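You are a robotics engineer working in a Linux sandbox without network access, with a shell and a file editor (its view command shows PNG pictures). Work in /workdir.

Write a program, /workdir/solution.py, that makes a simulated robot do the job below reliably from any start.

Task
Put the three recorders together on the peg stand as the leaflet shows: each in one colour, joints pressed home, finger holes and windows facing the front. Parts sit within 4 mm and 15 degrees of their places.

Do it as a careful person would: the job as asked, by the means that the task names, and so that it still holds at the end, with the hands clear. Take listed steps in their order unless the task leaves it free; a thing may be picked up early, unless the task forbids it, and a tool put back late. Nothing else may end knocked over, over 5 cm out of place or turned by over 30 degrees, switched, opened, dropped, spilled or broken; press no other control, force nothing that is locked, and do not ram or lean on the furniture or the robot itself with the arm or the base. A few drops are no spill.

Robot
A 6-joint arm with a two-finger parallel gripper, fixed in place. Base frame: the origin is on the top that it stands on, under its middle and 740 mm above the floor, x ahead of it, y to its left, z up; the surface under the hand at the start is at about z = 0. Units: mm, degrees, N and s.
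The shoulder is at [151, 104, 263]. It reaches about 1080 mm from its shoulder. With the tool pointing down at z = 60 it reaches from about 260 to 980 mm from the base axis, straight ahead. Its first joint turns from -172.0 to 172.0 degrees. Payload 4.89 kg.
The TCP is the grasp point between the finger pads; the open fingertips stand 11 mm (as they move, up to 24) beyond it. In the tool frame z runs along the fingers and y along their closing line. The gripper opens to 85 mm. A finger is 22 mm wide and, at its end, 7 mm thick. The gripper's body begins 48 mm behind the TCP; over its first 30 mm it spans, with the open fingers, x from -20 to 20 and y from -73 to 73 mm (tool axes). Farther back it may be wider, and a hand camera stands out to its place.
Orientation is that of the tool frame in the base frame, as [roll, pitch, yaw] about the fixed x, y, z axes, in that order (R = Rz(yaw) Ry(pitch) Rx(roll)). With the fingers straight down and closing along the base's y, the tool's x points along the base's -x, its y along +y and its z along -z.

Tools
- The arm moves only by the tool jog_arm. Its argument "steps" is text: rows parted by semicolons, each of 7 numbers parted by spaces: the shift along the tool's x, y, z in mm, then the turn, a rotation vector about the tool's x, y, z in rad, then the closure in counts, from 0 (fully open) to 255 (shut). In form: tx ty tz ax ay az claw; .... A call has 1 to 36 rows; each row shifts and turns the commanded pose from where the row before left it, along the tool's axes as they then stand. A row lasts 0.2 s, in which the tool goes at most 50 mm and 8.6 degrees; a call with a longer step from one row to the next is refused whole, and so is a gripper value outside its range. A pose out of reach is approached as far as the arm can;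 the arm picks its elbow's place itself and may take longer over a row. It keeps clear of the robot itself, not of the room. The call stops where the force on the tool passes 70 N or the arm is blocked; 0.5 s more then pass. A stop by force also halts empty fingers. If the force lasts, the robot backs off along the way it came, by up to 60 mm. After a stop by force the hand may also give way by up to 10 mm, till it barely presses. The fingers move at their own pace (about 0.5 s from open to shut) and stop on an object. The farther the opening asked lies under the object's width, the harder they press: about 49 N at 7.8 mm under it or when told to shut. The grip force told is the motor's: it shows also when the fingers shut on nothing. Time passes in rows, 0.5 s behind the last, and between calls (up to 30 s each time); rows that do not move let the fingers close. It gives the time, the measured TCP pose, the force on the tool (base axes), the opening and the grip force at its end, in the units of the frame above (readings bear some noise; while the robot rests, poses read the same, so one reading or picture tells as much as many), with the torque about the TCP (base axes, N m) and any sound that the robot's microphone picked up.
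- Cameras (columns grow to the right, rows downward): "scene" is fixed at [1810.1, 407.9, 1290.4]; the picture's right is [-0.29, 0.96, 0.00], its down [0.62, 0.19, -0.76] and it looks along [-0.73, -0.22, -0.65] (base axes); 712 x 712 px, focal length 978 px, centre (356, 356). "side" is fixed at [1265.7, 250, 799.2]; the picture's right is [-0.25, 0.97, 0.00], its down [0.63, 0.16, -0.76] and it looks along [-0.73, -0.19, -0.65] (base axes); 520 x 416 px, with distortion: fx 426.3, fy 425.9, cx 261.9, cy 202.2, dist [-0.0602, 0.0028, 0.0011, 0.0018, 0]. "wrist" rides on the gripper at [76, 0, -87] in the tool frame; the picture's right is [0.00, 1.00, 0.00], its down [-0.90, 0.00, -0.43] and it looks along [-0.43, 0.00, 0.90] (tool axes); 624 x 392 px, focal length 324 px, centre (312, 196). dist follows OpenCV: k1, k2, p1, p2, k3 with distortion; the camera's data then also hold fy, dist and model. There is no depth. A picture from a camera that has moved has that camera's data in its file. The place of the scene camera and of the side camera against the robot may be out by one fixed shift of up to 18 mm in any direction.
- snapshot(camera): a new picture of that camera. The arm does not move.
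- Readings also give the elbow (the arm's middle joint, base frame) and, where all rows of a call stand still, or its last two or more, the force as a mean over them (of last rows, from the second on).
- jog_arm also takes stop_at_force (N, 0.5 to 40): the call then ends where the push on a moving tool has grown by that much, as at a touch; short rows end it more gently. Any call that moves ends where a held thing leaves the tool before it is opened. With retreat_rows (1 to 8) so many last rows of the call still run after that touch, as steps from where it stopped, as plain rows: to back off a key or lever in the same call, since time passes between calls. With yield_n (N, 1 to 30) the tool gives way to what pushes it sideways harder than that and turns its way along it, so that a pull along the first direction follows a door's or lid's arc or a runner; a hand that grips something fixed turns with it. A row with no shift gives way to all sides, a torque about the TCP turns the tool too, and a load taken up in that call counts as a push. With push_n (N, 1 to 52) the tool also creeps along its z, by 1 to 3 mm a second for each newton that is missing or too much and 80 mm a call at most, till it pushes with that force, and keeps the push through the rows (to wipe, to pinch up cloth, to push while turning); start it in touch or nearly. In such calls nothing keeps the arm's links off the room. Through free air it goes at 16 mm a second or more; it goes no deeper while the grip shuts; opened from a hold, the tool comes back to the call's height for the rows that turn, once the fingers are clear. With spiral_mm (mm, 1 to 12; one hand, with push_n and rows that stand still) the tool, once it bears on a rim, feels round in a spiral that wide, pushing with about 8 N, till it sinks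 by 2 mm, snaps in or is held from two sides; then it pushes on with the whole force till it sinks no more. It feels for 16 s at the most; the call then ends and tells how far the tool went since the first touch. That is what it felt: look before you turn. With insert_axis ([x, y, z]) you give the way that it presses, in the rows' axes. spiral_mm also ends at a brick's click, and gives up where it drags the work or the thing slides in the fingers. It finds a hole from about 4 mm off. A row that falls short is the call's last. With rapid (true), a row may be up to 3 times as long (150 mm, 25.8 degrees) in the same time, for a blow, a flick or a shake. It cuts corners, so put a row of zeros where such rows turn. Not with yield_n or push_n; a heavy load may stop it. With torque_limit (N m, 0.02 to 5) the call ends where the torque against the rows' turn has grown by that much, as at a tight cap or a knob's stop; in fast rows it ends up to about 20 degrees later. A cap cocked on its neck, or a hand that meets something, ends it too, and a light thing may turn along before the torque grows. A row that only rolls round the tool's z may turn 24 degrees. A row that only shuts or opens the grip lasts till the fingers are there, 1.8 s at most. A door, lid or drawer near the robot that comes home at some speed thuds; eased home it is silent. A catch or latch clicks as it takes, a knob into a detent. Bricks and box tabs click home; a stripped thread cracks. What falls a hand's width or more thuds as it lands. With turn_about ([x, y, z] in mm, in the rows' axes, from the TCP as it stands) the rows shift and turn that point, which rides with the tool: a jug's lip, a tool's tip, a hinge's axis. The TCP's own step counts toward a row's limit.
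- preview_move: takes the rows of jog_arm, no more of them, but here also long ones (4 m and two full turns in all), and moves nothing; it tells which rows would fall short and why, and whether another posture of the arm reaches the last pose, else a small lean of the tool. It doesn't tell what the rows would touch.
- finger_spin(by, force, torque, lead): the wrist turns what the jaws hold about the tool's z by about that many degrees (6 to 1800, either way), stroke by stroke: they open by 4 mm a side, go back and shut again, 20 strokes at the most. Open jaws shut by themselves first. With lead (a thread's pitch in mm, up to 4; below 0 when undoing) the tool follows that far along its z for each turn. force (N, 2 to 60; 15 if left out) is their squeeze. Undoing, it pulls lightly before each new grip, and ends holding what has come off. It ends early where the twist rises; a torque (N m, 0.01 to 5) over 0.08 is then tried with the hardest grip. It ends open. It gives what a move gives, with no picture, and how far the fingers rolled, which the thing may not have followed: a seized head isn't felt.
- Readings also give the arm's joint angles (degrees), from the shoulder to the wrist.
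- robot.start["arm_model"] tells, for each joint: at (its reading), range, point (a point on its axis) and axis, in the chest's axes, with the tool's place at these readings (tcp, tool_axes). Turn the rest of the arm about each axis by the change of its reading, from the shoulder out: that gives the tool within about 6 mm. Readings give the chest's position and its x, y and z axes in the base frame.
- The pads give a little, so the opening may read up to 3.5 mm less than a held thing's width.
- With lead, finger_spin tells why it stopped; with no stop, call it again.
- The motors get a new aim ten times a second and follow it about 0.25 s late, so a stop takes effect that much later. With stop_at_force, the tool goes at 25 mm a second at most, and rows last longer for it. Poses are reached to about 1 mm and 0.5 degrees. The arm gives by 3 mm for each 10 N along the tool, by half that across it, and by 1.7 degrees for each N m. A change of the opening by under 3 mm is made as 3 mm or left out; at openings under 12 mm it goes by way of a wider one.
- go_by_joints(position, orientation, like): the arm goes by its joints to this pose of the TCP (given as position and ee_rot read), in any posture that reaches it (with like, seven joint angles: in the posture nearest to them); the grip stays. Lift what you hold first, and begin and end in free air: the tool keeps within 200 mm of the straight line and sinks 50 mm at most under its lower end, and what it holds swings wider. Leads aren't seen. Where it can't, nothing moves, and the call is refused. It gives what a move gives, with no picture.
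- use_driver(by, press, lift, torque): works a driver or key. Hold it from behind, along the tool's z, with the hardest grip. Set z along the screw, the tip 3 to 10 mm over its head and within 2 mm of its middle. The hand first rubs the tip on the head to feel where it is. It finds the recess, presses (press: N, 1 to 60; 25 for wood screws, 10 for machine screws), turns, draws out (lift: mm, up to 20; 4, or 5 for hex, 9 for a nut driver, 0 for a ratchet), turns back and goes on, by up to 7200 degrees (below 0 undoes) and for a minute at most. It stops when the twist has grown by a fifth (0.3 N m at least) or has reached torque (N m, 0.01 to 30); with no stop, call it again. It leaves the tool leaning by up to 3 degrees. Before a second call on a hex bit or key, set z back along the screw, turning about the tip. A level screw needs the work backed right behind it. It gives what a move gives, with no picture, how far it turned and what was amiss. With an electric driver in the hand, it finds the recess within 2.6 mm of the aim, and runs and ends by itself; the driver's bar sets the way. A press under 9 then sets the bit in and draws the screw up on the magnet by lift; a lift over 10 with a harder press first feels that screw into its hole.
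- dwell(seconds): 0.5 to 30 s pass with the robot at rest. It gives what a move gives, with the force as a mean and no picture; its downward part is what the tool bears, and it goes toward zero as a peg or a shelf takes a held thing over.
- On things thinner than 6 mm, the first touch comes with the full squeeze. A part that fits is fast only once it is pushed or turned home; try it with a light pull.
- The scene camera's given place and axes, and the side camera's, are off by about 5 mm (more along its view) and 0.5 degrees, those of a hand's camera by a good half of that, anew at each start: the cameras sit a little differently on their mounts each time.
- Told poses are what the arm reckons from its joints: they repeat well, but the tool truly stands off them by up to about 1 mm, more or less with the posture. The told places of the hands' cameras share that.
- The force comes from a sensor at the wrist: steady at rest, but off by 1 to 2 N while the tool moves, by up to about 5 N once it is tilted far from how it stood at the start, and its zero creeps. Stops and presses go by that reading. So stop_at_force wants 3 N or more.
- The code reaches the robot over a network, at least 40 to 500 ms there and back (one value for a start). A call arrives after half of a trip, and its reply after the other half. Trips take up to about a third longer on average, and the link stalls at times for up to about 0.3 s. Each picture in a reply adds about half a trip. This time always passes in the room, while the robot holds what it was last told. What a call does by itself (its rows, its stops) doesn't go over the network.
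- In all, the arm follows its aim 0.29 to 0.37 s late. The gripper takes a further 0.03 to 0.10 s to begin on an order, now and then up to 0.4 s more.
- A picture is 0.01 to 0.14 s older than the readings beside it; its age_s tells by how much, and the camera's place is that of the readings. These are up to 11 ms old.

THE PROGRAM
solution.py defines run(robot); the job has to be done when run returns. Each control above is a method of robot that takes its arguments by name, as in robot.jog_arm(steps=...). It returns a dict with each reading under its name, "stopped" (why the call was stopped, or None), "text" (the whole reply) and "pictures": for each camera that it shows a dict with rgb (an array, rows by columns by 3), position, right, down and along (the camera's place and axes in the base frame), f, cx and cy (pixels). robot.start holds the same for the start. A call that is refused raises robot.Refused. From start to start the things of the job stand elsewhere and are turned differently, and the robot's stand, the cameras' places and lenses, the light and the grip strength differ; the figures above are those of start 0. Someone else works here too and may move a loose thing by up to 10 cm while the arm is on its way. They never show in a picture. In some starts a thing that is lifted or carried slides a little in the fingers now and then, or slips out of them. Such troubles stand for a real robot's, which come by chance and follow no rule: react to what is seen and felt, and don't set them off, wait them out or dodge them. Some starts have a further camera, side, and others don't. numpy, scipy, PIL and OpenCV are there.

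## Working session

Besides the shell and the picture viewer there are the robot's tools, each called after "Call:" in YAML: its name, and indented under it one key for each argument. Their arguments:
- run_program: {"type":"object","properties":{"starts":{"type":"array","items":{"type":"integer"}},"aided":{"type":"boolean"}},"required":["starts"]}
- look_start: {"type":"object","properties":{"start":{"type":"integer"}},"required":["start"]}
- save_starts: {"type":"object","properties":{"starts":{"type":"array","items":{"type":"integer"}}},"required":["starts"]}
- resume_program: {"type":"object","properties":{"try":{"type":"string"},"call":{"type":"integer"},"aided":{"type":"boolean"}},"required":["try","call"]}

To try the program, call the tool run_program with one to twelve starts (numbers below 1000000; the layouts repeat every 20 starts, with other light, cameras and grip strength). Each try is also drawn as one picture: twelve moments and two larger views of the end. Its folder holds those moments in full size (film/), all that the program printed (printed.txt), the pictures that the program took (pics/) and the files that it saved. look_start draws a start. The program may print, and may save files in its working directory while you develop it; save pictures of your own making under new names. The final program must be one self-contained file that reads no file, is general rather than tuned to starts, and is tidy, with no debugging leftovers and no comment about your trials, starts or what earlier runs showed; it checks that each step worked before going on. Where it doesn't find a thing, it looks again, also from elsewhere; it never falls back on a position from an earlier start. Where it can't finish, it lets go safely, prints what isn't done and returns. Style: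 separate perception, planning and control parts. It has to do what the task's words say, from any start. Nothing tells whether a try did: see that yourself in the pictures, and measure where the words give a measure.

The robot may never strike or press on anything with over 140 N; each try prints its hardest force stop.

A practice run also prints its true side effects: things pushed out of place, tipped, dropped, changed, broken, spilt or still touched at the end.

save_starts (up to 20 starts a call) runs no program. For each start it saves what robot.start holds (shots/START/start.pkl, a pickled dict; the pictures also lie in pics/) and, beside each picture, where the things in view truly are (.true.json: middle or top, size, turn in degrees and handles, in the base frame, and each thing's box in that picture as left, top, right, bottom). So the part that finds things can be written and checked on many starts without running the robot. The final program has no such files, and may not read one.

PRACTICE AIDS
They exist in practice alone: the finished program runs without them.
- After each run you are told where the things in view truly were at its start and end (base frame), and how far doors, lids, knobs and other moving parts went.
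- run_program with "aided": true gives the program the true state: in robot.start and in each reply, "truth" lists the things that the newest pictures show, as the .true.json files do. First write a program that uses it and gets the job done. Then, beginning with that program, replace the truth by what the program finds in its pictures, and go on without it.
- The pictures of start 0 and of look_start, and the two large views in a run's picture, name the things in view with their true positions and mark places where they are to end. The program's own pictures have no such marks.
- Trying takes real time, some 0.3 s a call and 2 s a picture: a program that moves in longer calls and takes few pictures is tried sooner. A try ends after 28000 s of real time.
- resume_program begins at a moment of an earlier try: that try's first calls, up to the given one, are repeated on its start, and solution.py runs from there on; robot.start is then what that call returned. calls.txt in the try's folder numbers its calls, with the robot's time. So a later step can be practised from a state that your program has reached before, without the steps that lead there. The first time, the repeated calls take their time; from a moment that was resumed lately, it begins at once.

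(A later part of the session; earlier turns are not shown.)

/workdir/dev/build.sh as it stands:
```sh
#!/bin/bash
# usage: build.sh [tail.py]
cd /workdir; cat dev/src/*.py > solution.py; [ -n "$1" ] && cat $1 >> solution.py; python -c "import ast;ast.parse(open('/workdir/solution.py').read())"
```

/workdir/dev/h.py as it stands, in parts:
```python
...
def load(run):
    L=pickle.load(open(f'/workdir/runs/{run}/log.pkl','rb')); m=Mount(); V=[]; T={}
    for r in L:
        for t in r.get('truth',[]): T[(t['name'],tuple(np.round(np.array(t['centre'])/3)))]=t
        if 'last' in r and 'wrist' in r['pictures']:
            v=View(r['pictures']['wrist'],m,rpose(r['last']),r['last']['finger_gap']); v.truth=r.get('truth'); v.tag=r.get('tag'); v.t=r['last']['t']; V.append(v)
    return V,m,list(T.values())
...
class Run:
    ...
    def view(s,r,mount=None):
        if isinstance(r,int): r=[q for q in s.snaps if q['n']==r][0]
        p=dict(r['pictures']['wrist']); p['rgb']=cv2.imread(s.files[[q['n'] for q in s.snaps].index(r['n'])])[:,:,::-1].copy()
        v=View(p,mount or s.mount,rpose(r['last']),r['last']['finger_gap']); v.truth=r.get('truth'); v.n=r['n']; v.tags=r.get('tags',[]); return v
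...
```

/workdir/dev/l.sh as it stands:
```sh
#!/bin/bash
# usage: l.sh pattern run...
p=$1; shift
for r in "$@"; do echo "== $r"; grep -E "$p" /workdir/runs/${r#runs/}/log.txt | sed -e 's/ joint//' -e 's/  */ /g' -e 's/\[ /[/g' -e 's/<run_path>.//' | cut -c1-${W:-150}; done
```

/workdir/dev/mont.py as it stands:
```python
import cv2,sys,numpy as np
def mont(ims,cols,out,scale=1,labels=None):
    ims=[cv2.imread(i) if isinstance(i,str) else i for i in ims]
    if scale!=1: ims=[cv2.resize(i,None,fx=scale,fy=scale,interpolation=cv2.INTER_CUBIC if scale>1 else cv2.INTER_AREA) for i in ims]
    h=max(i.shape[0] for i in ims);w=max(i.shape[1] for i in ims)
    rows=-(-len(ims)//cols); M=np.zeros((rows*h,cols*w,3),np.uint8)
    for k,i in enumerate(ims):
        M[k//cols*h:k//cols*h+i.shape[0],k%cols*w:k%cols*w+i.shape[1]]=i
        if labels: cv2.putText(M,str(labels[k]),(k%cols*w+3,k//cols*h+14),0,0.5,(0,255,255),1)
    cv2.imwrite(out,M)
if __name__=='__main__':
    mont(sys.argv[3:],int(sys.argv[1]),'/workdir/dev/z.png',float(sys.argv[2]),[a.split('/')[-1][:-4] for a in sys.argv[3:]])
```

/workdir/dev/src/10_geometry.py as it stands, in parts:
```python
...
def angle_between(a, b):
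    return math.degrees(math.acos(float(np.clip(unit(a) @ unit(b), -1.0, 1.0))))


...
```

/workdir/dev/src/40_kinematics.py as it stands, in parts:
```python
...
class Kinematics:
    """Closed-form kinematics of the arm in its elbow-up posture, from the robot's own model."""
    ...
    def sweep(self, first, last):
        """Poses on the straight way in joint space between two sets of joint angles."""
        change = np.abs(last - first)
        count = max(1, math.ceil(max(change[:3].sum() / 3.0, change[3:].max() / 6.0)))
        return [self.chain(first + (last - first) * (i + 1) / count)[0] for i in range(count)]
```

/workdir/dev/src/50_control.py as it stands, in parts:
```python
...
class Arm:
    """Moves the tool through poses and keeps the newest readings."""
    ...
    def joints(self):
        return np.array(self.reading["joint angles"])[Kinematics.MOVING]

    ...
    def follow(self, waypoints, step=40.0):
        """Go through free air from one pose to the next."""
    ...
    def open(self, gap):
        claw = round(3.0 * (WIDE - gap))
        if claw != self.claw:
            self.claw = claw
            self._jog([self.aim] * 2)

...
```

View /workdir/shots/6/pics/000_scene.png

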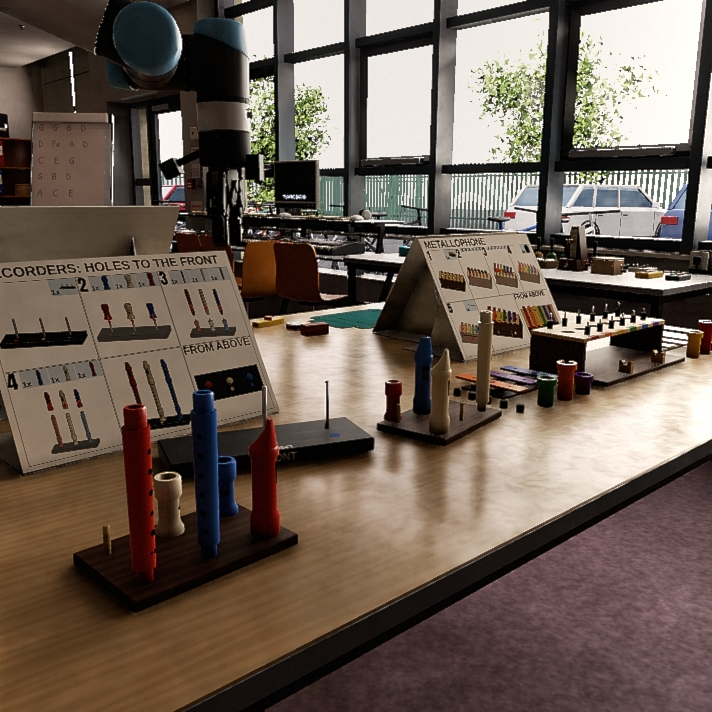

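```bash
cd /workdir; export OMP_NUM_THREADS=1 OPENBLAS_NUM_THREADS=1; ls runs/009_start6 runs/012_start13; cat > dev/b_cards.py <<'EOF'
import pickle,sys,numpy as np
for r in sys.argv[1:]:
    L=pickle.load(open(r+'/log.pkl','rb')); last={}; lo=99; print('==',r); first={}
    for e in L:
        q=e.get('joint angles') or (e.get('last') or {}).get('joint angles')
        if q: lo=min(lo,q[0])
        for t in e.get('truth') or []:
            if 'joint' in t['name'] or 'stand' in t['name']: continue
            c=np.array(t['centre']); k=[k for k in last if k[0]==t['name'] and np.linalg.norm(last[k][0]-c)<(150 if t['size'][0]>150 else 12)]
            if not k: k=(t['name'],len(last)); last[k]=first[k]=(c,t['yaw']); continue
            k=min(k,key=lambda k:np.linalg.norm(last[k][0]-c))
            if np.linalg.norm(last[k][0]-c)>2.5:
                print(' ',e.get('n'),t['name'],c-first[k][0],f"{np.linalg.norm(c-first[k][0]):.0f}mm yaw{t['yaw']-first[k][1]:.0f} tilt{t['tilt']} q1 {q[0]:.0f} q2 {q[1]:.0f} lowest {lo:.0f}"); last[k]=(c,t['yaw'])
EOF
python dev/b_cards.py runs/009_start{6,13,7,12,19} runs/012_start13 runs/011_start{7,12,9} runs/013_start29
```

```text
runs/009_start6:
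calls.txt
film
film.png
log.txt
pics
printed.txt
solution.py

runs/012_start13:
calls.txt
film
film.png
pics
prev.pkl
printed.txt
solution.pyTraceback (most recent call last):
  File "/workdir/dev/b_cards.py", line 3, in <module>
    L=pickle.load(open(r+'/log.pkl','rb')); last={}; lo=99; print('==',r); first={}
                  ~~~~^^^^^^^^^^^^^^^^^^^
FileNotFoundError: [Errno 2] No such file or directory: 'runs/009_start6/log.pkl'
```

```bash
cd /workdir; dev/build.sh dev/x_log.py; python dev/b_cards.py runs/011_start{7,12,9} runs/013_start29
```

```text
== runs/011_start7
  59 patch chart [32. 18.  0.] 37mm yaw5 tilt0 q1 -15 q2 -36 lowest -69
== runs/011_start12
  39 patch chart [30. 18.  0.] 35mm yaw5 tilt0 q1 -13 q2 -36 lowest -68
== runs/011_start9
  7 leaflet [6. 4. 0.] 7mm yaw0 tilt0 q1 -4 q2 -32 lowest -4
  9 leaflet [9. 7. 0.] 11mm yaw0 tilt0 q1 -19 q2 -24 lowest -19
== runs/013_start29
  7 leaflet [7. 5. 0.] 9mm yaw0 tilt0 q1 -6 q2 -32 lowest -6
  9 leaflet [9. 7. 0.] 11mm yaw0 tilt0 q1 -20 q2 -23 lowest -20
```

Call:
run_program:
  starts: [26,33,39,35]
  aided: true

```text
start 26: the program ran to its end; ended at 1979 s after 775 calls; force stops 1, the hardest at 70 N; side effects: wr blue head on the floor; picture: runs/014_start26/film.png
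truly, at the start (base frame, mm): recorder peg stand middle [538.0, 161.0, 49.0], turned 26.0 degrees; recorder foot joint middle [718.0, 302.0, 43.0], turned -179.0 degrees; recorder foot joint middle [481.0, -113.0, 43.0], turned 108.0 degrees; recorder foot joint middle [528.0, -61.0, 43.0], turned 13.0 degrees; recorder middle joint middle [488.0, -215.0, 96.0], turned 78.0 degrees; recorder head joint middle [582.0, -111.0, 76.0], turned 98.0 degrees; recorder middle joint middle [867.0, 357.0, 96.0], turned 101.0 degrees; recorder head joint middle [788.0, 241.0, 76.0], turned 81.0 degrees; recorder middle joint middle [535.0, -163.0, 96.0], turned -7.0 degrees; recorder head joint middle [766.0, 341.0, 76.0], turned 16.0 degrees; leaflet middle [313.0, 270.0, 133.0], turned 46.0 degrees; patch chart middle [123.0, 457.0, 170.0], turned -135.0 degrees
truly, at the end (base frame, mm): recorder peg stand middle [538.0, 161.0, 49.0], turned 26.0 degrees; recorder foot joint middle [449.0, 126.0, 54.0], turned 24.0 degrees; recorder foot joint middle [535.0, 169.0, 54.0], turned 24.0 degrees; recorder foot joint middle [620.0, 211.0, 54.0], turned 27.0 degrees; recorder middle joint middle [449.0, 126.0, 154.0], turned 26.0 degrees; recorder head joint middle [449.0, 126.0, 284.0], turned 25.0 degrees; recorder middle joint middle [535.0, 169.0, 154.0], turned 25.0 degrees; recorder head joint middle [535.0, 169.0, 284.0], turned 26.0 degrees; recorder middle joint middle [620.0, 211.0, 154.0], turned 26.0 degrees; recorder head joint middle [1027.0, -141.0, -724.0], turned 129.0 degrees
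blue head joint: the arm was stopped (stopped in row 14: the held thing left the tool; the commanded pose is now the measured one)
blue head joint: it is nowhere to be seen
blue head joint: it is nowhere to be seen
blue head joint: it is nowhere to be seen
blue head joint: it is nowhere to be seen
blue head joint: it is nowhere to be seen
blue head joint: it is nowhere to be seen
Not done: the blue head joint is not on the stand.

start 33: the program ran to its end; ended at 1257 s after 530 calls; force stops 0; side effects: none; picture: runs/014_start33/film.png
truly, at the start (base frame, mm): recorder peg stand middle [673.0, 71.0, 49.0], turned 146.0 degrees; recorder foot joint middle [768.0, 195.0, 43.0], turned -25.0 degrees; recorder foot joint middle [371.0, -44.0, 43.0], turned 93.0 degrees; recorder foot joint middle [429.0, -5.0, 43.0], turned -2.0 degrees; recorder middle joint middle [353.0, -144.0, 96.0], turned 63.0 degrees; recorder head joint middle [470.0, -67.0, 76.0], turned 83.0 degrees; recorder middle joint middle [923.0, 228.0, 96.0], turned 85.0 degrees; recorder head joint middle [816.0, 138.0, 76.0], turned 65.0 degrees; recorder middle joint middle [411.0, -106.0, 96.0], turned -22.0 degrees; recorder head joint middle [822.0, 240.0, 76.0], turned 0.0 degrees; leaflet middle [358.0, 211.0, 133.0], turned 44.0 degrees; patch chart middle [194.0, 386.0, 170.0], turned -135.0 degrees
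truly, at the end (base frame, mm): recorder peg stand middle [673.0, 71.0, 49.0], turned 146.0 degrees; recorder foot joint middle [747.0, 11.0, 54.0], turned 150.0 degrees; recorder foot joint middle [669.0, 64.0, 54.0], turned 142.0 degrees; recorder foot joint middle [590.0, 117.0, 54.0], turned 150.0 degrees; recorder middle joint middle [747.0, 11.0, 154.0], turned 148.0 degrees; recorder head joint middle [747.0, 11.0, 284.0], turned 147.0 degrees; recorder middle joint middle [670.0, 65.0, 154.0], turned 151.0 degrees; recorder head joint middle [677.0, -111.0, 64.0], turned 98.0 degrees; recorder middle joint middle [590.0, 117.0, 154.0], turned 148.0 degrees; recorder head joint middle [590.0, 117.0, 284.0], turned 147.0 degrees
blue middle joint: it is no longer where it was
ivory head joint: the hand met something on its way down
ivory head joint: the hand met something on its way down
ivory head joint: it did not enter its seat
ivory head joint: it did not enter its seat
ivory head joint: it did not enter its seat
ivory head joint: it did not enter its seat
ivory head joint: it did not enter its seat
Not done: the ivory head joint is not on the stand.

start 39: the program ran to its end; ended at 890 s after 395 calls; force stops 0; side effects: wp chart was pushed out of place; wp yellow lead a was pushed out of place; picture: runs/014_start39/film.png
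truly, at the start (base frame, mm): recorder peg stand middle [612.0, 26.0, 49.0], turned 134.0 degrees; recorder foot joint middle [720.0, 219.0, 43.0], turned -20.0 degrees; recorder foot joint middle [562.0, -192.0, 43.0], turned 110.0 degrees; recorder foot joint middle [607.0, -138.0, 43.0], turned 15.0 degrees; recorder middle joint middle [574.0, -293.0, 96.0], turned 80.0 degrees; recorder head joint middle [664.0, -186.0, 76.0], turned 100.0 degrees; recorder middle joint middle [871.0, 266.0, 96.0], turned 90.0 degrees; recorder head joint middle [781.0, 141.0, 25.0], turned -102.0 degrees; recorder middle joint middle [619.0, -239.0, 96.0], turned -5.0 degrees; recorder head joint middle [770.0, 268.0, 76.0], turned 5.0 degrees; leaflet middle [422.0, 230.0, 133.0], turned 45.0 degrees; patch chart middle [231.0, 361.0, 170.0], turned -135.0 degrees; drying board middle [796.0, 242.0, 21.0], turned 45.0 degrees
truly, at the end (base frame, mm): recorder peg stand middle [612.0, 26.0, 49.0], turned 134.0 degrees; recorder foot joint middle [673.0, -47.0, 54.0], turned 133.0 degrees; recorder foot joint middle [607.0, 21.0, 54.0], turned 132.0 degrees; recorder foot joint middle [541.0, 89.0, 54.0], turned 136.0 degrees; recorder middle joint middle [673.0, -47.0, 154.0], turned 134.0 degrees; recorder head joint middle [673.0, -47.0, 284.0], turned 133.0 degrees; recorder middle joint middle [607.0, 21.0, 154.0], turned 132.0 degrees; recorder head joint middle [607.0, 21.0, 284.0], turned 134.0 degrees; recorder middle joint middle [541.0, 89.0, 154.0], turned 134.0 degrees; recorder head joint middle [541.0, 89.0, 284.0], turned 132.0 degrees; leaflet middle [432.0, 227.0, 133.0], turned 47.0 degrees

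start 35: the program ran to its end; ended at 1006 s after 434 calls; force stops 0; side effects: none; picture: runs/014_start35/film.png
truly, at the start (base frame, mm): recorder peg stand middle [484.0, -403.0, 49.0], turned -174.0 degrees; recorder foot joint middle [530.0, -220.0, 43.0], turned 29.0 degrees; recorder foot joint middle [375.0, -660.0, 43.0], turned 5.0 degrees; recorder foot joint middle [376.0, -571.0, 43.0], turned 48.0 degrees; recorder middle joint middle [433.0, -719.0, 96.0], turned 113.0 degrees; recorder head joint middle [449.0, -580.0, 76.0], turned 133.0 degrees; recorder middle joint middle [595.0, -75.0, 96.0], turned 139.0 degrees; recorder head joint middle [604.0, -215.0, 76.0], turned 119.0 degrees; recorder middle joint middle [441.0, -650.0, 96.0], turned 28.0 degrees; recorder head joint middle [526.0, -150.0, 76.0], turned 54.0 degrees; leaflet middle [144.0, -454.0, 133.0], turned 94.0 degrees; patch chart middle [-86.0, -440.0, 170.0], turned -90.0 degrees; drying board middle [404.0, -645.0, 21.0], turned 83.0 degrees
truly, at the end (base frame, mm): recorder peg stand middle [484.0, -403.0, 49.0], turned -174.0 degrees; recorder foot joint middle [579.0, -401.0, 54.0], turned -172.0 degrees; recorder foot joint middle [485.0, -411.0, 54.0], turned -175.0 degrees; recorder foot joint middle [391.0, -422.0, 54.0], turned -175.0 degrees; recorder middle joint middle [579.0, -401.0, 154.0], turned -172.0 degrees; recorder head joint middle [579.0, -401.0, 284.0], turned -172.0 degrees; recorder middle joint middle [485.0, -411.0, 154.0], turned -172.0 degrees; recorder head joint middle [485.0, -411.0, 284.0], turned -172.0 degrees; recorder middle joint middle [391.0, -422.0, 154.0], turned -173.0 degrees; recorder head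 joint middle [391.0, -422.0, 284.0], turned -172.0 degrees
ivory middle joint: it is no longer where it was
```

```bash
cd /workdir; python dev/b_cards.py runs/014_start{26,33,39,35}; grep -n "EVENT" runs/014_start26/log.txt | cut -c1-250; W=170 dev/l.sh 'blue head|EVENT' 014_start26 | head -24
```

```text
== runs/014_start26
  13 leaflet [28.  3.  0.] 28mm yaw3 tilt0 q1 -9 q2 -7 lowest -9
  23 leaflet [53.  7.  0.] 53mm yaw5 tilt0 q1 -18 q2 -5 lowest -25
  36 leaflet [64. 21.  0.] 67mm yaw4 tilt0 q1 15 q2 24 lowest -51
79:[179 t391] EVENT stopped in row 2: the force on the tool passed its limit at 70 N (the readings are from after the stop); the commanded pose is now the measured one snap [449.1, 127.2, 190.1] 22.4
148:[339 t720] EVENT stopped in row 14: the held thing left the tool; the commanded pose is now the measured one thud [677.2, 242.2, 400.2] 0.0
150:[341 t723] EVENT None thud [677.2, 242.0, 400.2] 45.5
== 014_start26
 blue head [766.1 341.5 12. ] yaw-74 tilt0.0 front=True ERR[0.1 0.5 -0. ] y0 T0 
[179 t391] EVENT stopped in row 2: the force on the tool passed its limit at 70 N (the readings are from after the stop); the commanded pose is now the measured one snap 
[322 t686] grasp blue head tcp[0. 0. 82.] az0 lean-0 0.1s
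[325 t698] sight blue head [766.2 341.2 12.1] yaw-74 tilt0.0 s0.91 True ERR[0.2 0.2 0.1] y0 T0
[327 t700] sight blue head [766.6 340.5 11.9] yaw-74 tilt0.0 s0.92 True ERR[0.6 -0.5 -0.1] y-0 T0
[339 t720] EVENT stopped in row 14: the held thing left the tool; the commanded pose is now the measured one thud [677.2, 242.2, 400.2] 0.0
[341 t723] EVENT None thud [677.2, 242.0, 400.2] 45.5
[775 t1979] END ['blue head'] [-1.5 5.6 1.5 -0. -0.1 0.1]Traceback (most recent call last):
  File "/workdir/dev/b_cards.py", line 10, in <module>
    if not k: k=(t['name'],len(last)); last[k]=first[k]=(c,t['yaw']); continue
                                                           ~^^^^^^^
KeyError: 'yaw'
```

```bash
cd /workdir; n=$(grep -n "grasp ivory head" runs/014_start33/log.txt | head -1 | cut -d: -f1); W=160 dev/l.sh 'ivory head' 014_start33 | head -5; tail -n +$n runs/014_start33/log.txt | sed -e 's/ joint//' -e 's/  */ /g' | cut -c1-170 | head -48
```

```text
== 014_start33
 ivory head [815.9 137.1 12. ] yaw-25 tilt0.2 front=False ERR[-0.1 -0.7 0. ] y-0 T0 
[316 t727] sight ivory head [816.5 136.8 12. ] yaw-28 tilt0.0 s0.91 True ERR[0.5 -1.2 0. ] y-3 T0
[316 t727] grasp ivory head tcp[0. -0. 82.] az-18 lean-24 0.6s
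[318 t736] sight ivory head [815.6 136.8 12.1] yaw-28 tilt0.0 s1.00 True ERR[-0.4 -1.2 0.1] y-3 T0
[316 t727] grasp ivory head tcp[ 0. -0. 82.] az-18 lean-24 0.6s
[318 t736] sight ivory head [815.6 136.8 12.1] yaw-28 tilt0.0 s1.00 True ERR[-0.4 -1.2 0.1] y-3 T0
[320 t739] sight ivory head [815.4 137.2 12.4] yaw-28 tilt0.0 s0.99 True ERR[-0.6 -0.8 0.4] y-3 T0
[325 t749] lower [81. 6.] True F [0.8 2.1 0.1] gap45.6 [0. 0. 0.] 
[325 t749] RECOVER <run_path>.Setback: the hand met something on its way down
[337 t780] boards ['[844.9 209.2 -0.6] yaw40 tilt0.1', '[392.3 -79.3 -0.5] yaw35 tilt0.3'] 0.1s
[337 t780]s 0.6s 
 ivory head [815.9 137.3 12.1] yaw-24 tilt0.1 front=False ERR[-0. -0.7 0.1] y1 T0 
 missing 0
[340 t794] sight ivory head [816.7 137.6 12. ] yaw-30 tilt0.0 s0.88 True ERR[ 0.7 -0.4 0. ] y-5 T0
[340 t794] grasp ivory head tcp[ 0. -0. 82.] az168 lean24 0.7s
[344 t806] sight ivory head [816.6 137.4 12. ] yaw-30 tilt0.0 s0.65 True ERR[ 0.6 -0.6 0. ] y-5 T0
[346 t809] sight ivory head [815.3 138.5 12.2] yaw-30 tilt0.0 s0.90 True ERR[-0.7 0.5 0.2] y-5 T0
[350 t818] lower [81. 6.] True F [ 0. 2.4 -0.5] gap46.4 [0. 0. 0.] 
[350 t818] RECOVER <run_path>.Setback: the hand met something on its way down
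[363 t850] boards ['[844.9 209.2 -0.7] yaw40 tilt0.1', '[392.3 -79.3 -0.5] yaw35 tilt0.3'] 0.1s
[363 t850]s 0.8s 
 ivory head [815.9 137.1 12. ] yaw-24 tilt0.1 front=False ERR[-0. -0.8 0. ] y1 T0 
 missing 0
[365 t855] sight ivory head [816.9 137. 12.1] yaw-30 tilt0.0 s0.82 True ERR[ 0.9 -1. 0.1] y-5 T0
[365 t855] grasp ivory head tcp[-0. 0. 82.] az-36 lean-36 0.7s
[368 t865] sight ivory head [815.8 137.1 12.1] yaw-30 tilt0.0 s1.00 True ERR[-0.2 -0.9 0.1] y-5 T0
[370 t868] sight ivory head [815.4 137.3 12.4] yaw-30 tilt0.0 s1.00 True ERR[-0.6 -0.7 0.4] y-5 T0
[376 t879] lower [81. 6.] False F [0.3 3.1 0.6] gap46.4 [0.6 0.4 0.4] 
[377 t880] shut [] None F [0.5 3.6 0.7] gap30.0 [ 0.4 -0.7 0.5] 
[383 t897] held ivory head None s[0.8 8.7 8.8] dots0 [-6.3 0. -6. ] [ 0. -6. 0.] ERR[-0.6 -0.4 0. ] y-5 T0 -> ERR[-2.4 -1.1 0.9] y-5 T0
[388 t909] lower [32. 4.] True F [1.5 0.9 1.8] gap29.6 short20.0 
[389 t910] bear_down [2.5] None F [1.6 0.9 5.7] gap29.6 short20.0 
[390 t912] bear_down [2.5] None F [ 1.3 0.9 12.2] gap30.0 short19.9 
[391 t913] bear_down [2.5] None F [ 1.1 0.6 16.6] gap30.0 short19.9 
[392 t914] bear_down [2.5] None F [ 1. 0.8 23. ] gap30.0 short19.9 
[393 t915] bear_down [-7.2] None F [1.3 1.1 8.1] gap29.6 short19.9 
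[394 t916] bear_down [-2.1] None F [1.5 1.2 3.6] gap29.6 short19.9 
[395 t934] feel_for_hole [] None F [ 1.9 -0.4 6.7] gap29.6 short20.0 8.1, -6.1, 685.0]
joints allow a turn about the tool's z of: [20.0, -320.0]
the tool went since the first touch: [-1.5, 4.9, 0.0]
chest position: [-0.1, 0.1, 263.0]
chest axes: [[1.0, 0.0, 0.0002], [0.0, 1.0, 0.0], [-0.0002, 0.0, 1.0]]
hardest press of base, trunk or arm so far: 76 N
stops so far: 2
[396 t935] bear_down [2.5] None F [ 1.5 0. 13. ] gap29.6 short20.0 
[397 t936] bear_down [2.5] None F [ 1.9 -0.2 17.3] gap29.6 short19.9 
[398 t938] bear_down [2.5] None F [ 2.5 0. 23.1] gap30.0 short19.5 
[398 t938] RECOVER <run_path>.Setback: it did not enter its seat
[401 t942] held ivory head None s[7.1 7.6 7.6] dots0 [-0. -0. -0.] [-0. 0. 0.] ERR[-1.5 -0.7 1.1] y-6 T3 -> ERR[-1.6 -0.7 1.1] y-6 T3
[405 t954] lower [32. 4.] True F [2.1 0.5 1.7] gap29.6 short19.4 
[406 t955] bear_down [2.5] None F [2. 0.6 5.4] gap29.6 short19.4 
[407 t956] bear_down [2.5] None F [ 1.6 0.9 11.4] gap29.6 short19.3 
```

```bash
cd /workdir; sed -i "s/if 'joint' in t\['name'\] or 'stand' in t\['name'\]: continue/if 'joint' in t['name'] or 'stand' in t['name'] or 'yaw' not in t: continue/" dev/b_cards.py; python dev/b_cards.py runs/014_start{33,39,35}; cat > dev/calls.py <<'EOF'
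import pickle,sys,re
L=pickle.load(open(f'/workdir/runs/{sys.argv[1]}/log.pkl','rb'))
for e in L[1:]:
    if int(sys.argv[2])<=e['n']<=int(sys.argv[3]):
        if e['call']=='snapshot': print(e['n'],'snap',[(t['name'][9:13],t['centre'],t.get('yaw'),t.get('tilt')) for t in e.get('truth') or [] if len(sys.argv)>4 and sys.argv[4] in t['name']]); continue
        a=dict(e['args']); s=a.pop('steps','')
        print(e['n'],e['call'][:3],s.count(';')+1,a,e['t'],e['position'],'F',e['force'],e['finger_gap'],[round(q) for q in e['joint angles']],(e.get('stopped') or '')[:110],e.get('heard') or '',re.findall(r'arm so far: (\d+)',e['text']))
EOF
python dev/calls.py 014_start33 321 326;python dev/calls.py 014_start33 349 351; python dev/calls.py 014_start26 173 182; python dev/calls.py 014_start26 327 343 head
```

```text
== runs/014_start33
  18 leaflet [ 23. -32.   4.] 40mm yaw9 tilt3 q1 -43 q2 -48 lowest -63
  20 leaflet [ 19. -28.   0.] 34mm yaw9 tilt0 q1 -14 q2 -23 lowest -63
  109 leaflet [ 21. -30.   1.] 37mm yaw9 tilt1 q1 -42 q2 -2 lowest -63
  113 leaflet [ 19. -28.   0.] 34mm yaw9 tilt0 q1 -23 q2 -12 lowest -63
  147 leaflet [ 25. -33.   5.] 42mm yaw9 tilt3 q1 -47 q2 -7 lowest -63
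  149 leaflet [ 29. -36.   8.] 47mm yaw9 tilt5 q1 -51 q2 -19 lowest -63
  165 leaflet [ 21. -29.   0.] 36mm yaw9 tilt0 q1 -10 q2 30 lowest -63
  223 leaflet [ 44. -46.  16.] 66mm yaw9 tilt12 q1 -68 q2 -5 lowest -68
  227 drying board [ 2. -3.  0.] 4mm yaw1 tilt0 q1 -44 q2 -5 lowest -68
  227 leaflet [ 24. -31.   2.] 39mm yaw9 tilt1 q1 -44 q2 -5 lowest -68
  229 leaflet [ 32. -37.   8.] 50mm yaw9 tilt5 q1 -53 q2 -20 lowest -68
  231 leaflet [ 23. -29.   0.] 37mm yaw9 tilt0 q1 -41 q2 -28 lowest -68
== runs/014_start39
  11 leaflet [ 2. -2.  0.] 3mm yaw1 tilt0 q1 -22 q2 -0 lowest -22
  41 leaflet [10. -3.  0.] 10mm yaw2 tilt0 q1 9 q2 20 lowest -53
  134 patch chart [47. 21.  0.] 51mm yaw5 tilt0 q1 -5 q2 9 lowest -53
  266 patch chart [51. 40.  0.] 65mm yaw5 tilt0 q1 -5 q2 5 lowest -63
== runs/014_start35
  137 drying board [ 2. -2.  0.] 3mm yaw1 tilt0 q1 -79 q2 47 lowest -100
321 jog 2 {} 740.4 [815.0, 135.7, 174.1] F [0.2, 2.2, 0.3] 45.6 [6, 41, 0, 82, 139, 109, -131]   []
322 dwe 1 {'seconds': 0.5} 741.5 [815.0, 135.7, 174.1] F [0.1, 2.2, 0.4] 45.6 [6, 41, 0, 82, 139, 109, -131]   []
323 jog 2 {} 742.7 [815.0, 135.6, 174.1] F [0.4, 2.0, 0.4] 45.6 [6, 41, 0, 82, 139, 109, -131]   []
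324 jog 2 {} 744.0 [815.6, 137.5, 175.3] F [0.2, 1.8, 0.1] 45.6 [6, 41, 0, 82, 138, 109, -131]   []
325 jog 17 {'stop_at_force': 6.0} 749.2 [822.1, 138.8, 123.0] F [0.8, 2.1, 0.1] 45.6 [6, 46, 0, 83, 145, 109, -131] stopped in row 17: the arm was blocked (forearm on something outside); the commanded pose is now the measured   ['73']
326 jog 17 {} 753.5 [822.0, 138.4, 352.6] F [0.8, 2.1, -0.8] 45.6 [6, 32, 0, 69, 118, 109, -131]   ['73']
349 jog 2 {} 812.7 [815.7, 138.4, 175.1] F [0.4, 1.9, 0.5] 46.4 [6, 41, 0, 83, 140, 107, 45]   ['73']
350 jog 17 {'stop_at_force': 6.0} 817.8 [820.5, 139.0, 123.7] F [0.0, 2.4, -0.5] 46.4 [6, 45, 0, 84, 147, 107, 45] stopped in row 17: the arm was blocked (forearm on something outside); the commanded pose is now the measured   ['76']
351 jog 2 {} 819.0 [820.5, 139.1, 123.7] F [0.1, 2.2, -0.5] 46.4 [6, 45, 0, 84, 147, 107, 45]   ['76']
173 jog 2 {} 380.4 [449.0, 128.0, 237.5] F [-0.4, -0.3, -0.5] 22.4 [-1, -6, 0, 128, 122, 90, -131]   []
174 jog 2 {} 381.6 [448.7, 126.9, 238.3] F [-0.2, 0.3, -0.8] 22.4 [-1, -6, 0, 128, 122, 90, -130]   []
175 jog 23 {'stop_at_force': 4.0} 386.5 [449.2, 126.8, 201.1] F [-0.3, 0.0, 0.3] 22.4 [-1, -3, 0, 131, 129, 90, -130] stopped in row 21: the force on the tool changed by as much as was asked; the commanded pose now lies on the r  []
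176 jog 2 {'stop_at_force': 25.0} 387.6 [449.3, 127.4, 195.2] F [-0.3, -0.3, 9.4] 22.4 [-1, -2, 0, 132, 130, 90, -130]   []
177 jog 2 {} 388.8 [449.4, 127.2, 194.4] F [-1.9, -0.2, 14.2] 22.4 [-1, -2, 0, 132, 130, 90, -130]   []
178 jog 2 {} 390.0 [449.7, 127.4, 193.5] F [-2.2, -0.7, 19.5] 22.4 [-1, -2, 0, 132, 130, 90, -130]   []
179 jog 2 {} 391.0 [449.1, 127.2, 190.1] F [-0.4, -0.3, 1.2] 22.4 [-1, -1, 0, 132, 131, 90, -130] stopped in row 2: the force on the tool passed its limit at 70 N (the readings are from after the stop); the c snap []
180 jog 2 {} 392.3 [449.1, 127.2, 190.1] F [-0.5, -0.4, 0.1] 46.5 [-1, -1, 0, 132, 131, 90, -130]   []
181 jog 7 {} 394.5 [449.1, 127.1, 270.8] F [-0.8, -0.2, -0.3] 46.5 [-1, -9, 0, 125, 116, 90, -130]   []
182 jog 20 {} 399.4 [498.6, 27.0, 176.8] F [-1.4, -1.3, -0.5] 46.5 [-22, 9, 0, 121, 113, 76, -141]   []
327 snap [('head', [449.0, 126.0, 284.0], 25.0, 0), ('head', [535.0, 169.0, 284.0], 26.0, 0), ('head', [766.0, 341.0, 76.0], 16.0, 0)]
328 jog 2 {} 701.0 [767.7, 339.4, 175.3] F [-0.2, -0.1, -0.2] 45.5 [16, 46, 0, 65, 111, 90, -90]   []
329 dwe 1 {'seconds': 0.5} 702.2 [767.6, 339.4, 175.3] F [-0.4, -0.1, -0.3] 45.5 [16, 46, 0, 65, 111, 90, -90]   []
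330 jog 2 {} 703.3 [767.6, 339.4, 175.3] F [-0.1, -0.2, -0.4] 45.5 [16, 46, 0, 65, 111, 90, -90]   []
331 jog 2 {} 704.5 [766.9, 340.9, 173.7] F [-0.8, -0.6, -0.1] 45.5 [16, 46, 0, 65, 111, 90, -90]   []
332 jog 2 {} 705.6 [767.0, 340.5, 175.0] F [-0.6, 0.2, -0.1] 45.5 [16, 46, 0, 65, 111, 90, -90]   []
333 jog 2 {} 706.8 [765.7, 340.1, 175.0] F [-0.4, 0.4, -0.1] 45.5 [16, 46, 0, 65, 111, 90, -90]   []
334 jog 17 {'stop_at_force': 6.0} 711.0 [766.0, 340.1, 94.2] F [-1.0, -0.2, -0.1] 45.5 [16, 51, 0, 69, 120, 90, -90]   []
335 jog 2 {} 712.3 [766.0, 340.1, 94.5] F [-0.3, -0.1, 0.7] 30.4 [16, 51, 0, 69, 120, 90, -90]   []
336 jog 3 {} 713.7 [765.7, 340.1, 101.3] F [-0.4, 0.0, -0.5] 30.4 [16, 50, 0, 68, 119, 90, -90]   []
337 dwe 1 {'seconds': 0.5} 714.8 [765.8, 340.1, 101.4] F [-0.8, 0.2, -0.6] 30.4 [16, 50, 0, 68, 119, 90, -90]   []
338 jog 5 {} 716.6 [765.4, 340.0, 138.5] F [-0.5, 0.1, -1.0] 30.4 [16, 48, 0, 67, 115, 90, -90]   []
339 jog 20 {} 719.9 [677.2, 242.2, 400.2] F [-0.5, -0.1, -0.9] 0.0 [10, 22, 0, 70, 92, 89, -104] stopped in row 14: the held thing left the tool; the commanded pose is now the measured one thud []
340 jog 2 {} 721.5 [677.2, 242.0, 400.2] F [-0.4, 0.0, -0.5] 45.5 [10, 22, 0, 70, 92, 90, -104]   []
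341 jog 2 {} 722.6 [677.2, 242.0, 400.2] F [-0.3, -0.1, -0.3] 45.5 [10, 22, 0, 70, 92, 90, -104]  thud []
342 jog 2 {} 724.0 [677.2, 242.0, 400.2] F [-0.3, -0.1, -0.3] 85.0 [10, 22, 0, 70, 92, 90, -104]   []
343 jog 10 {} 726.7 [744.3, 198.9, 269.6] F [-0.8, 0.0, -0.2] 85.0 [5, 32, 0, 75, 107, 90, -142]   []
```

View /workdir/runs/014_start33/film.png

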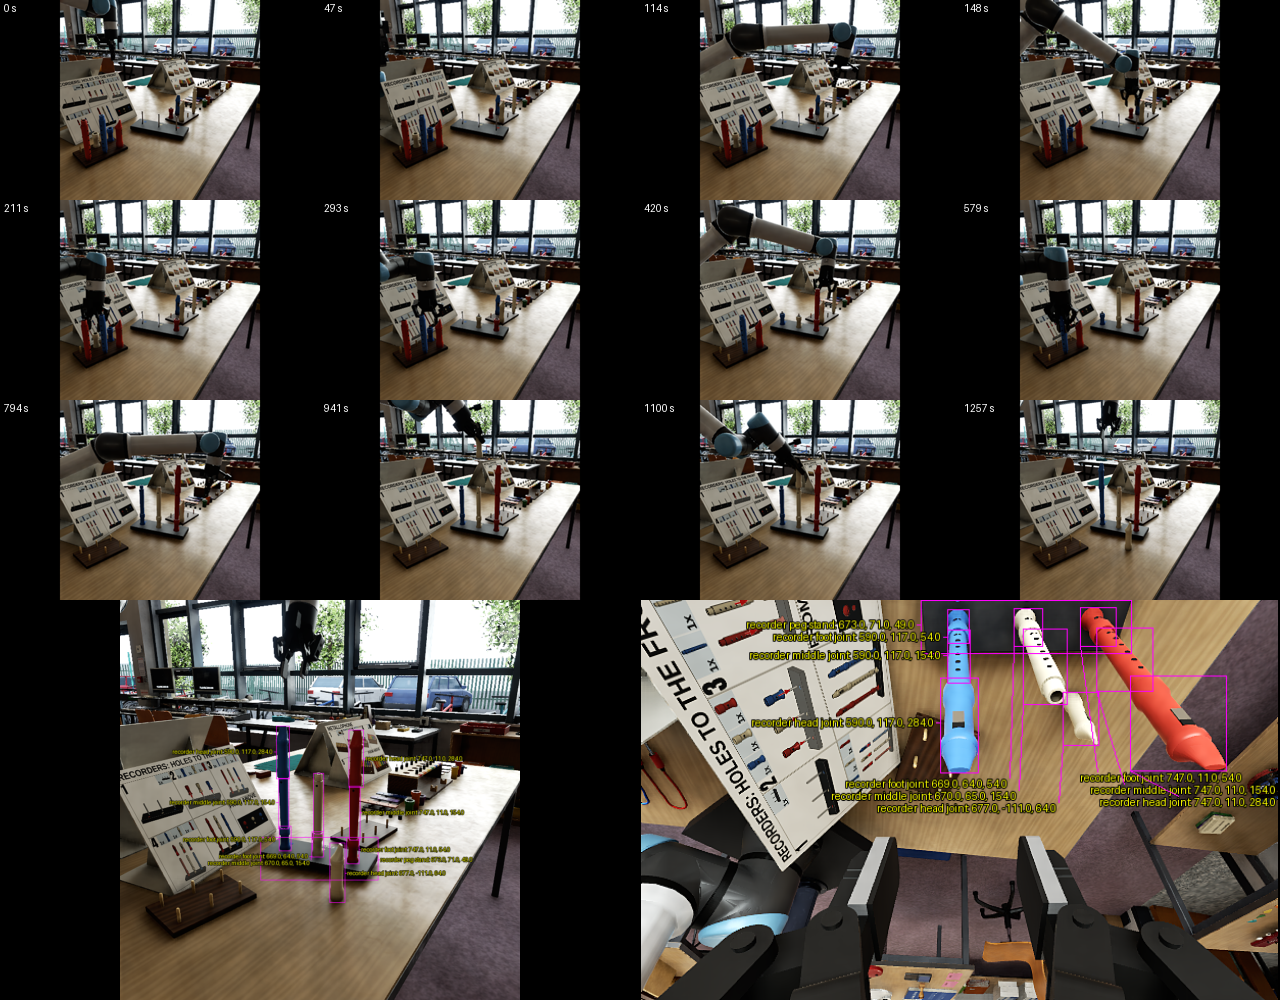

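View /workdir/runs/014_start39/film.png

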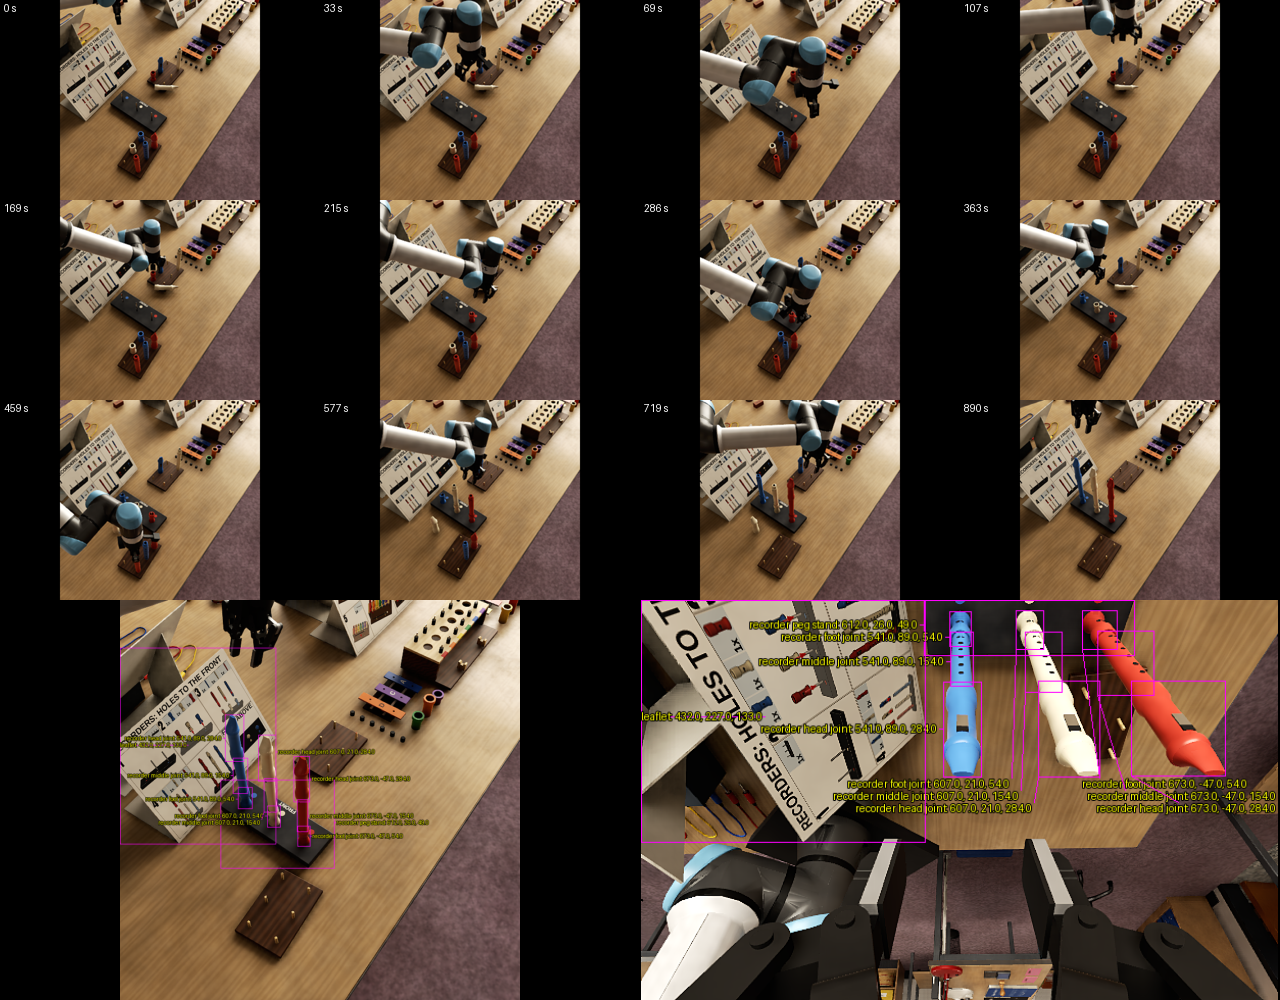

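```bash
cd /workdir; python - <<'EOF'
import pickle,numpy as np
L=pickle.load(open('runs/014_start39/log.pkl','rb'))
seen=set()
for e in L:
    for t in e.get('truth') or []:
        if 'chart' in t['name'] or 'lead' in t['name']:
            k=(t['name'],str(t.get('centre')))
            if k not in seen: seen.add(k); print(e.get('n'),{a:b for a,b in t.items() if a not in('foot_top_z',)})
q=[(e['n'],e['joint angles']) for e in L[1:] if 'joint angles' in e]
print([(n,round(a[0]),round(a[1])) for n,a in q if a[0]>14 or a[0]<-48])
EOF
```

```text
None {'name': 'patch chart', 'centre': [231.0, 361.0, 170.0], 'size': [420.0, 193.0, 340.0], 'yaw': -135.0, 'tilt': 0}
134 {'name': 'patch chart', 'centre': [278.0, 382.0, 170.0], 'size': [420.0, 193.0, 340.0], 'yaw': -130.0, 'tilt': 0}
266 {'name': 'patch chart', 'centre': [282.0, 401.0, 170.0], 'size': [420.0, 193.0, 340.0], 'yaw': -130.0, 'tilt': 0}
[(1, 23, 17), (3, 23, 17), (16, -51, 50), (18, -53, 40), (32, -49, 1), (43, 18, 39), (179, -63, 19), (180, -63, 19), (182, -62, 25), (183, -62, 24), (184, -62, 30), (185, -62, 30), (186, -62, 14), (187, -48, 11), (323, -50, -12)]
```

```bash
cd /workdir; cat > dev/x_sh.py <<'EOF'


def run(robot):
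    arm = Arm(robot); K = Kinematics(robot.start); f = open('log.txt', 'w')
    q = arm.joints.copy(); cams = [c for c in robot.start['pictures'] if c != 'wrist']
    first = {t['name']: t for t in robot.start['truth']}; last = {}
    def to(goal):
        arm.follow(K.sweep(K.joints(arm.aim, -20), np.array(goal, float)))
        T = []
        for c in cams:
            T += robot.snapshot(camera=c)['truth']
            if any('chart' in t['name'] for t in T): break
        o = ''
        for n in ('patch chart', 'leaflet'):
            t = [t for t in T if t['name'] == n]
            if not t: o += f' {n} ?'; continue
            t = t[0]; first.setdefault(n, t); s = f" {n} {np.array(t['centre']) - first[n]['centre']} y{t['yaw'] - first[n]['yaw']} T{t['tilt']}"
            if s != last.get(n): o += s
            last[n] = s
        if o: print(np.round(arm.joints[:2]), o, file=f, flush=True)
    def post(q1, q2): return [q1, q2, 75 - q2, 75, 90, q[5]]
    to(post(q[0], 10))
    for q1 in np.arange(20, -50, -4): to(post(q1, 10))
    for q1 in np.arange(-40, 25, 15): to(post(q1, 10))
    for q2 in (-25, 45):
        print('q2', q2, file=f)
        for q1 in (15, -15, -45, -15, 15): to(post(q1, q2))
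    print('far', file=f)
    for q1 in (-45, -52, -58, -64, -70, -45, -15, 15): to(post(q1, 10))
    print(' ' * 600)
EOF
dev/build.sh dev/x_sh.py
```

```text
(no output)
```

Call:
run_program:
  starts: [19,13]
  aided: true

```text
start 19: the program ran to its end; ended at 139 s after 126 calls; force stops 0; side effects: wp chart was pushed out of place; picture: runs/015_start19/film.png
truly, at the start (base frame, mm): recorder peg stand middle [612.0, 26.0, 49.0], turned 134.0 degrees; recorder foot joint middle [720.0, 219.0, 43.0], turned -20.0 degrees; recorder foot joint middle [562.0, -192.0, 43.0], turned 110.0 degrees; recorder foot joint middle [607.0, -138.0, 43.0], turned 15.0 degrees; recorder middle joint middle [574.0, -293.0, 96.0], turned 80.0 degrees; recorder head joint middle [664.0, -186.0, 76.0], turned 100.0 degrees; recorder middle joint middle [871.0, 266.0, 96.0], turned 90.0 degrees; recorder head joint middle [781.0, 141.0, 25.0], turned -102.0 degrees; recorder middle joint middle [619.0, -239.0, 96.0], turned -5.0 degrees; recorder head joint middle [770.0, 268.0, 76.0], turned 5.0 degrees; leaflet middle [422.0, 230.0, 133.0], turned 45.0 degrees; patch chart middle [231.0, 361.0, 170.0], turned -135.0 degrees; drying board middle [796.0, 242.0, 21.0], turned 45.0 degrees
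truly, at the end (base frame, mm): recorder peg stand middle [612.0, 26.0, 49.0], turned 134.0 degrees; recorder foot joint middle [720.0, 219.0, 43.0], turned -20.0 degrees; recorder foot joint middle [562.0, -192.0, 43.0], turned 110.0 degrees; recorder foot joint middle [607.0, -138.0, 43.0], turned 15.0 degrees; recorder middle joint middle [574.0, -293.0, 96.0], turned 80.0 degrees; recorder head joint middle [664.0, -186.0, 76.0], turned 100.0 degrees; recorder middle joint middle [871.0, 266.0, 96.0], turned 90.0 degrees; recorder head joint middle [781.0, 141.0, 25.0], turned -102.0 degrees; recorder middle joint middle [619.0, -239.0, 96.0], turned -5.0 degrees; recorder head joint middle [770.0, 268.0, 76.0], turned 5.0 degrees

start 13: the program ran to its end; ended at 125 s after 126 calls; force stops 0; side effects: none; picture: runs/015_start13/film.png
truly, at the start (base frame, mm): recorder peg stand middle [673.0, 72.0, 49.0], turned 146.0 degrees; recorder foot joint middle [768.0, 195.0, 43.0], turned -25.0 degrees; recorder foot joint middle [371.0, -44.0, 43.0], turned 93.0 degrees; recorder foot joint middle [429.0, -5.0, 43.0], turned -2.0 degrees; recorder middle joint middle [353.0, -144.0, 96.0], turned 63.0 degrees; recorder head joint middle [470.0, -67.0, 76.0], turned 83.0 degrees; recorder middle joint middle [923.0, 228.0, 96.0], turned 85.0 degrees; recorder head joint middle [816.0, 138.0, 76.0], turned 65.0 degrees; recorder middle joint middle [411.0, -106.0, 96.0], turned -22.0 degrees; recorder head joint middle [822.0, 240.0, 76.0], turned 0.0 degrees; leaflet middle [358.0, 211.0, 133.0], turned 44.0 degrees; patch chart middle [194.0, 386.0, 170.0], turned -135.0 degrees
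truly, at the end (base frame, mm): recorder peg stand middle [673.0, 72.0, 49.0], turned 146.0 degrees; recorder foot joint middle [768.0, 195.0, 43.0], turned -25.0 degrees; recorder foot joint middle [393.0, -67.0, 43.0], turned 107.0 degrees; recorder foot joint middle [441.0, -16.0, 43.0], turned 12.0 degrees; recorder middle joint middle [399.0, -169.0, 96.0], turned 77.0 degrees; recorder head joint middle [495.0, -66.0, 76.0], turned 97.0 degrees; recorder middle joint middle [923.0, 228.0, 96.0], turned 85.0 degrees; recorder head joint middle [816.0, 138.0, 76.0], turned 65.0 degrees; recorder middle joint middle [447.0, -117.0, 96.0], turned -8.0 degrees; recorder head joint middle [822.0, 240.0, 76.0], turned 0.0 degrees
```

```bash
cd /workdir; cat runs/015_start19/log.txt runs/015_start13/log.txt | sed -e 's/  */ /g'
```

```text
[23. 10.] patch chart ? leaflet ?
[20. 10.] patch chart ? leaflet ?
[16. 10.] patch chart ? leaflet ?
[12. 10.] patch chart ? leaflet ?
[ 8. 10.] patch chart ? leaflet ?
[ 4. 10.] patch chart ? leaflet ?
[-0. 10.] patch chart ? leaflet ?
[-4. 10.] patch chart ? leaflet ?
[-8. 10.] patch chart ? leaflet ?
[-12. 10.] patch chart ? leaflet ?
[-16. 10.] patch chart ? leaflet ?
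[-20. 10.] patch chart ? leaflet ?
[-24. 10.] patch chart ? leaflet ?
[-28. 10.] patch chart ? leaflet ?
[-32. 10.] patch chart ? leaflet ?
[-36. 10.] patch chart ? leaflet ?
[-40. 10.] patch chart ? leaflet ?
[-44. 10.] patch chart ? leaflet ?
[-48. 10.] patch chart ? leaflet ?
[-40. 10.] patch chart ? leaflet ?
[-25. 10.] patch chart ? leaflet ?
[-10. 10.] patch chart ? leaflet ?
[ 5. 10.] patch chart ? leaflet ?
[20. 10.] patch chart ? leaflet ?
q2 -25
[ 15. -25.] patch chart [52. 13. 0.] y6.0 T0 leaflet [ 6. -4. 0.] y2.0 T0
[-15. -25.] patch chart ? leaflet ?
[-45. -25.] patch chart ? leaflet ?
[-15. -25.] patch chart ? leaflet ?
[ 15. -25.] patch chart [54. 14. 0.] y6.0 T0 leaflet [ 7. -5. 0.] y2.0 T0
q2 45
[15. 45.] patch chart ? leaflet ?
[-15. 45.] patch chart ? leaflet ?
[-45. 44.] patch chart ? leaflet ?
[-15. 45.] patch chart ? leaflet ?
[15. 45.] patch chart ? leaflet ?
far
[-45. 10.] patch chart ? leaflet ?
[-52. 10.] patch chart ? leaflet ?
[-58. 10.] patch chart ? leaflet ?
[-64. 10.] patch chart ? leaflet ?
[-70. 10.] patch chart ? leaflet ?
[-45. 10.] patch chart ? leaflet ?
[-15. 10.] patch chart ? leaflet ?
[15. 10.] patch chart ? leaflet ?
[30. 10.] patch chart ? leaflet ?
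[20. 10.] patch chart ? leaflet ?
[16. 10.] patch chart ? leaflet ?
[12. 10.] patch chart ? leaflet ?
[ 8. 10.] patch chart ? leaflet ?
[ 4. 10.] patch chart ? leaflet ?
[ 0. 10.] patch chart ? leaflet ?
[-4. 10.] patch chart ? leaflet ?
[-8. 10.] patch chart ? leaflet ?
[-12. 10.] patch chart ? leaflet ?
[-16. 10.] patch chart ? leaflet ?
[-20. 10.] patch chart ? leaflet ?
[-24. 10.] patch chart ? leaflet ?
[-28. 10.] patch chart ? leaflet ?
[-32. 10.] patch chart ? leaflet ?
[-36. 10.] patch chart ? leaflet ?
[-40. 10.] patch chart ? leaflet ?
[-44. 10.] patch chart ? leaflet ?
[-48. 10.] patch chart ? leaflet ?
[-40. 10.] patch chart ? leaflet ?
[-25. 10.] patch chart ? leaflet ?
[-10. 10.] patch chart ? leaflet ?
[ 5. 10.] patch chart ? leaflet ?
[20. 10.] patch chart ? leaflet ?
q2 -25
[ 15. -25.] patch chart [41. 14. 0.] y7.0 T0 leaflet [ 20. -29. 0.] y8.0 T0
[-15. -25.] patch chart ?
[-45. -25.] patch chart ? leaflet ?
[-15. -25.] patch chart ? leaflet [ 21. -30. 0.] y8.0 T0
[ 15. -25.] patch chart [43. 14. 0.] y7.0 T0
q2 45
[15. 45.] patch chart ? leaflet ?
[-15. 45.] patch chart ? leaflet ?
[-45. 46.] patch chart ? leaflet ?
[-15. 46.] patch chart ? leaflet ?
[15. 45.] patch chart ? leaflet ?
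far
[-45. 10.] patch chart ? leaflet ?
[-52. 10.] patch chart ? leaflet ?
[-58. 10.] patch chart ? leaflet ?
[-64. 10.] patch chart ? leaflet ?
[-70. 10.] patch chart ? leaflet ?
[-45. 10.] patch chart ? leaflet ?
[-15. 10.] patch chart ? leaflet ?
[15. 10.] patch chart ? leaflet ?
```

```bash
cd /workdir; export OMP_NUM_THREADS=1 OPENBLAS_NUM_THREADS=1; python - <<'EOF'
exec(open('/workdir/dev/h.py').read())
R=Run('014_start39'); sc=[]
for r in R.snaps:
    p=r['pictures']['wrist']; d=np.array([130,230,200])-p['position']; sc.append((angle_between(d,np.array(p['along'])),r['n']))
sc.sort(); print(sc[:6])
ims=[R.view(n).rgb[:,:,::-1] for _,n in sc[:4]]
cv2.imwrite('/workdir/dev/z.png',np.vstack([np.hstack(ims[:2]),np.hstack(ims[2:])]))
EOF
```

```text
[(40.192786456014964, 2), (41.620893704300144, 394), (41.91645576135306, 377), (43.91679151449647, 14), (44.61321657471979, 282), (45.57269179966417, 392)]
```

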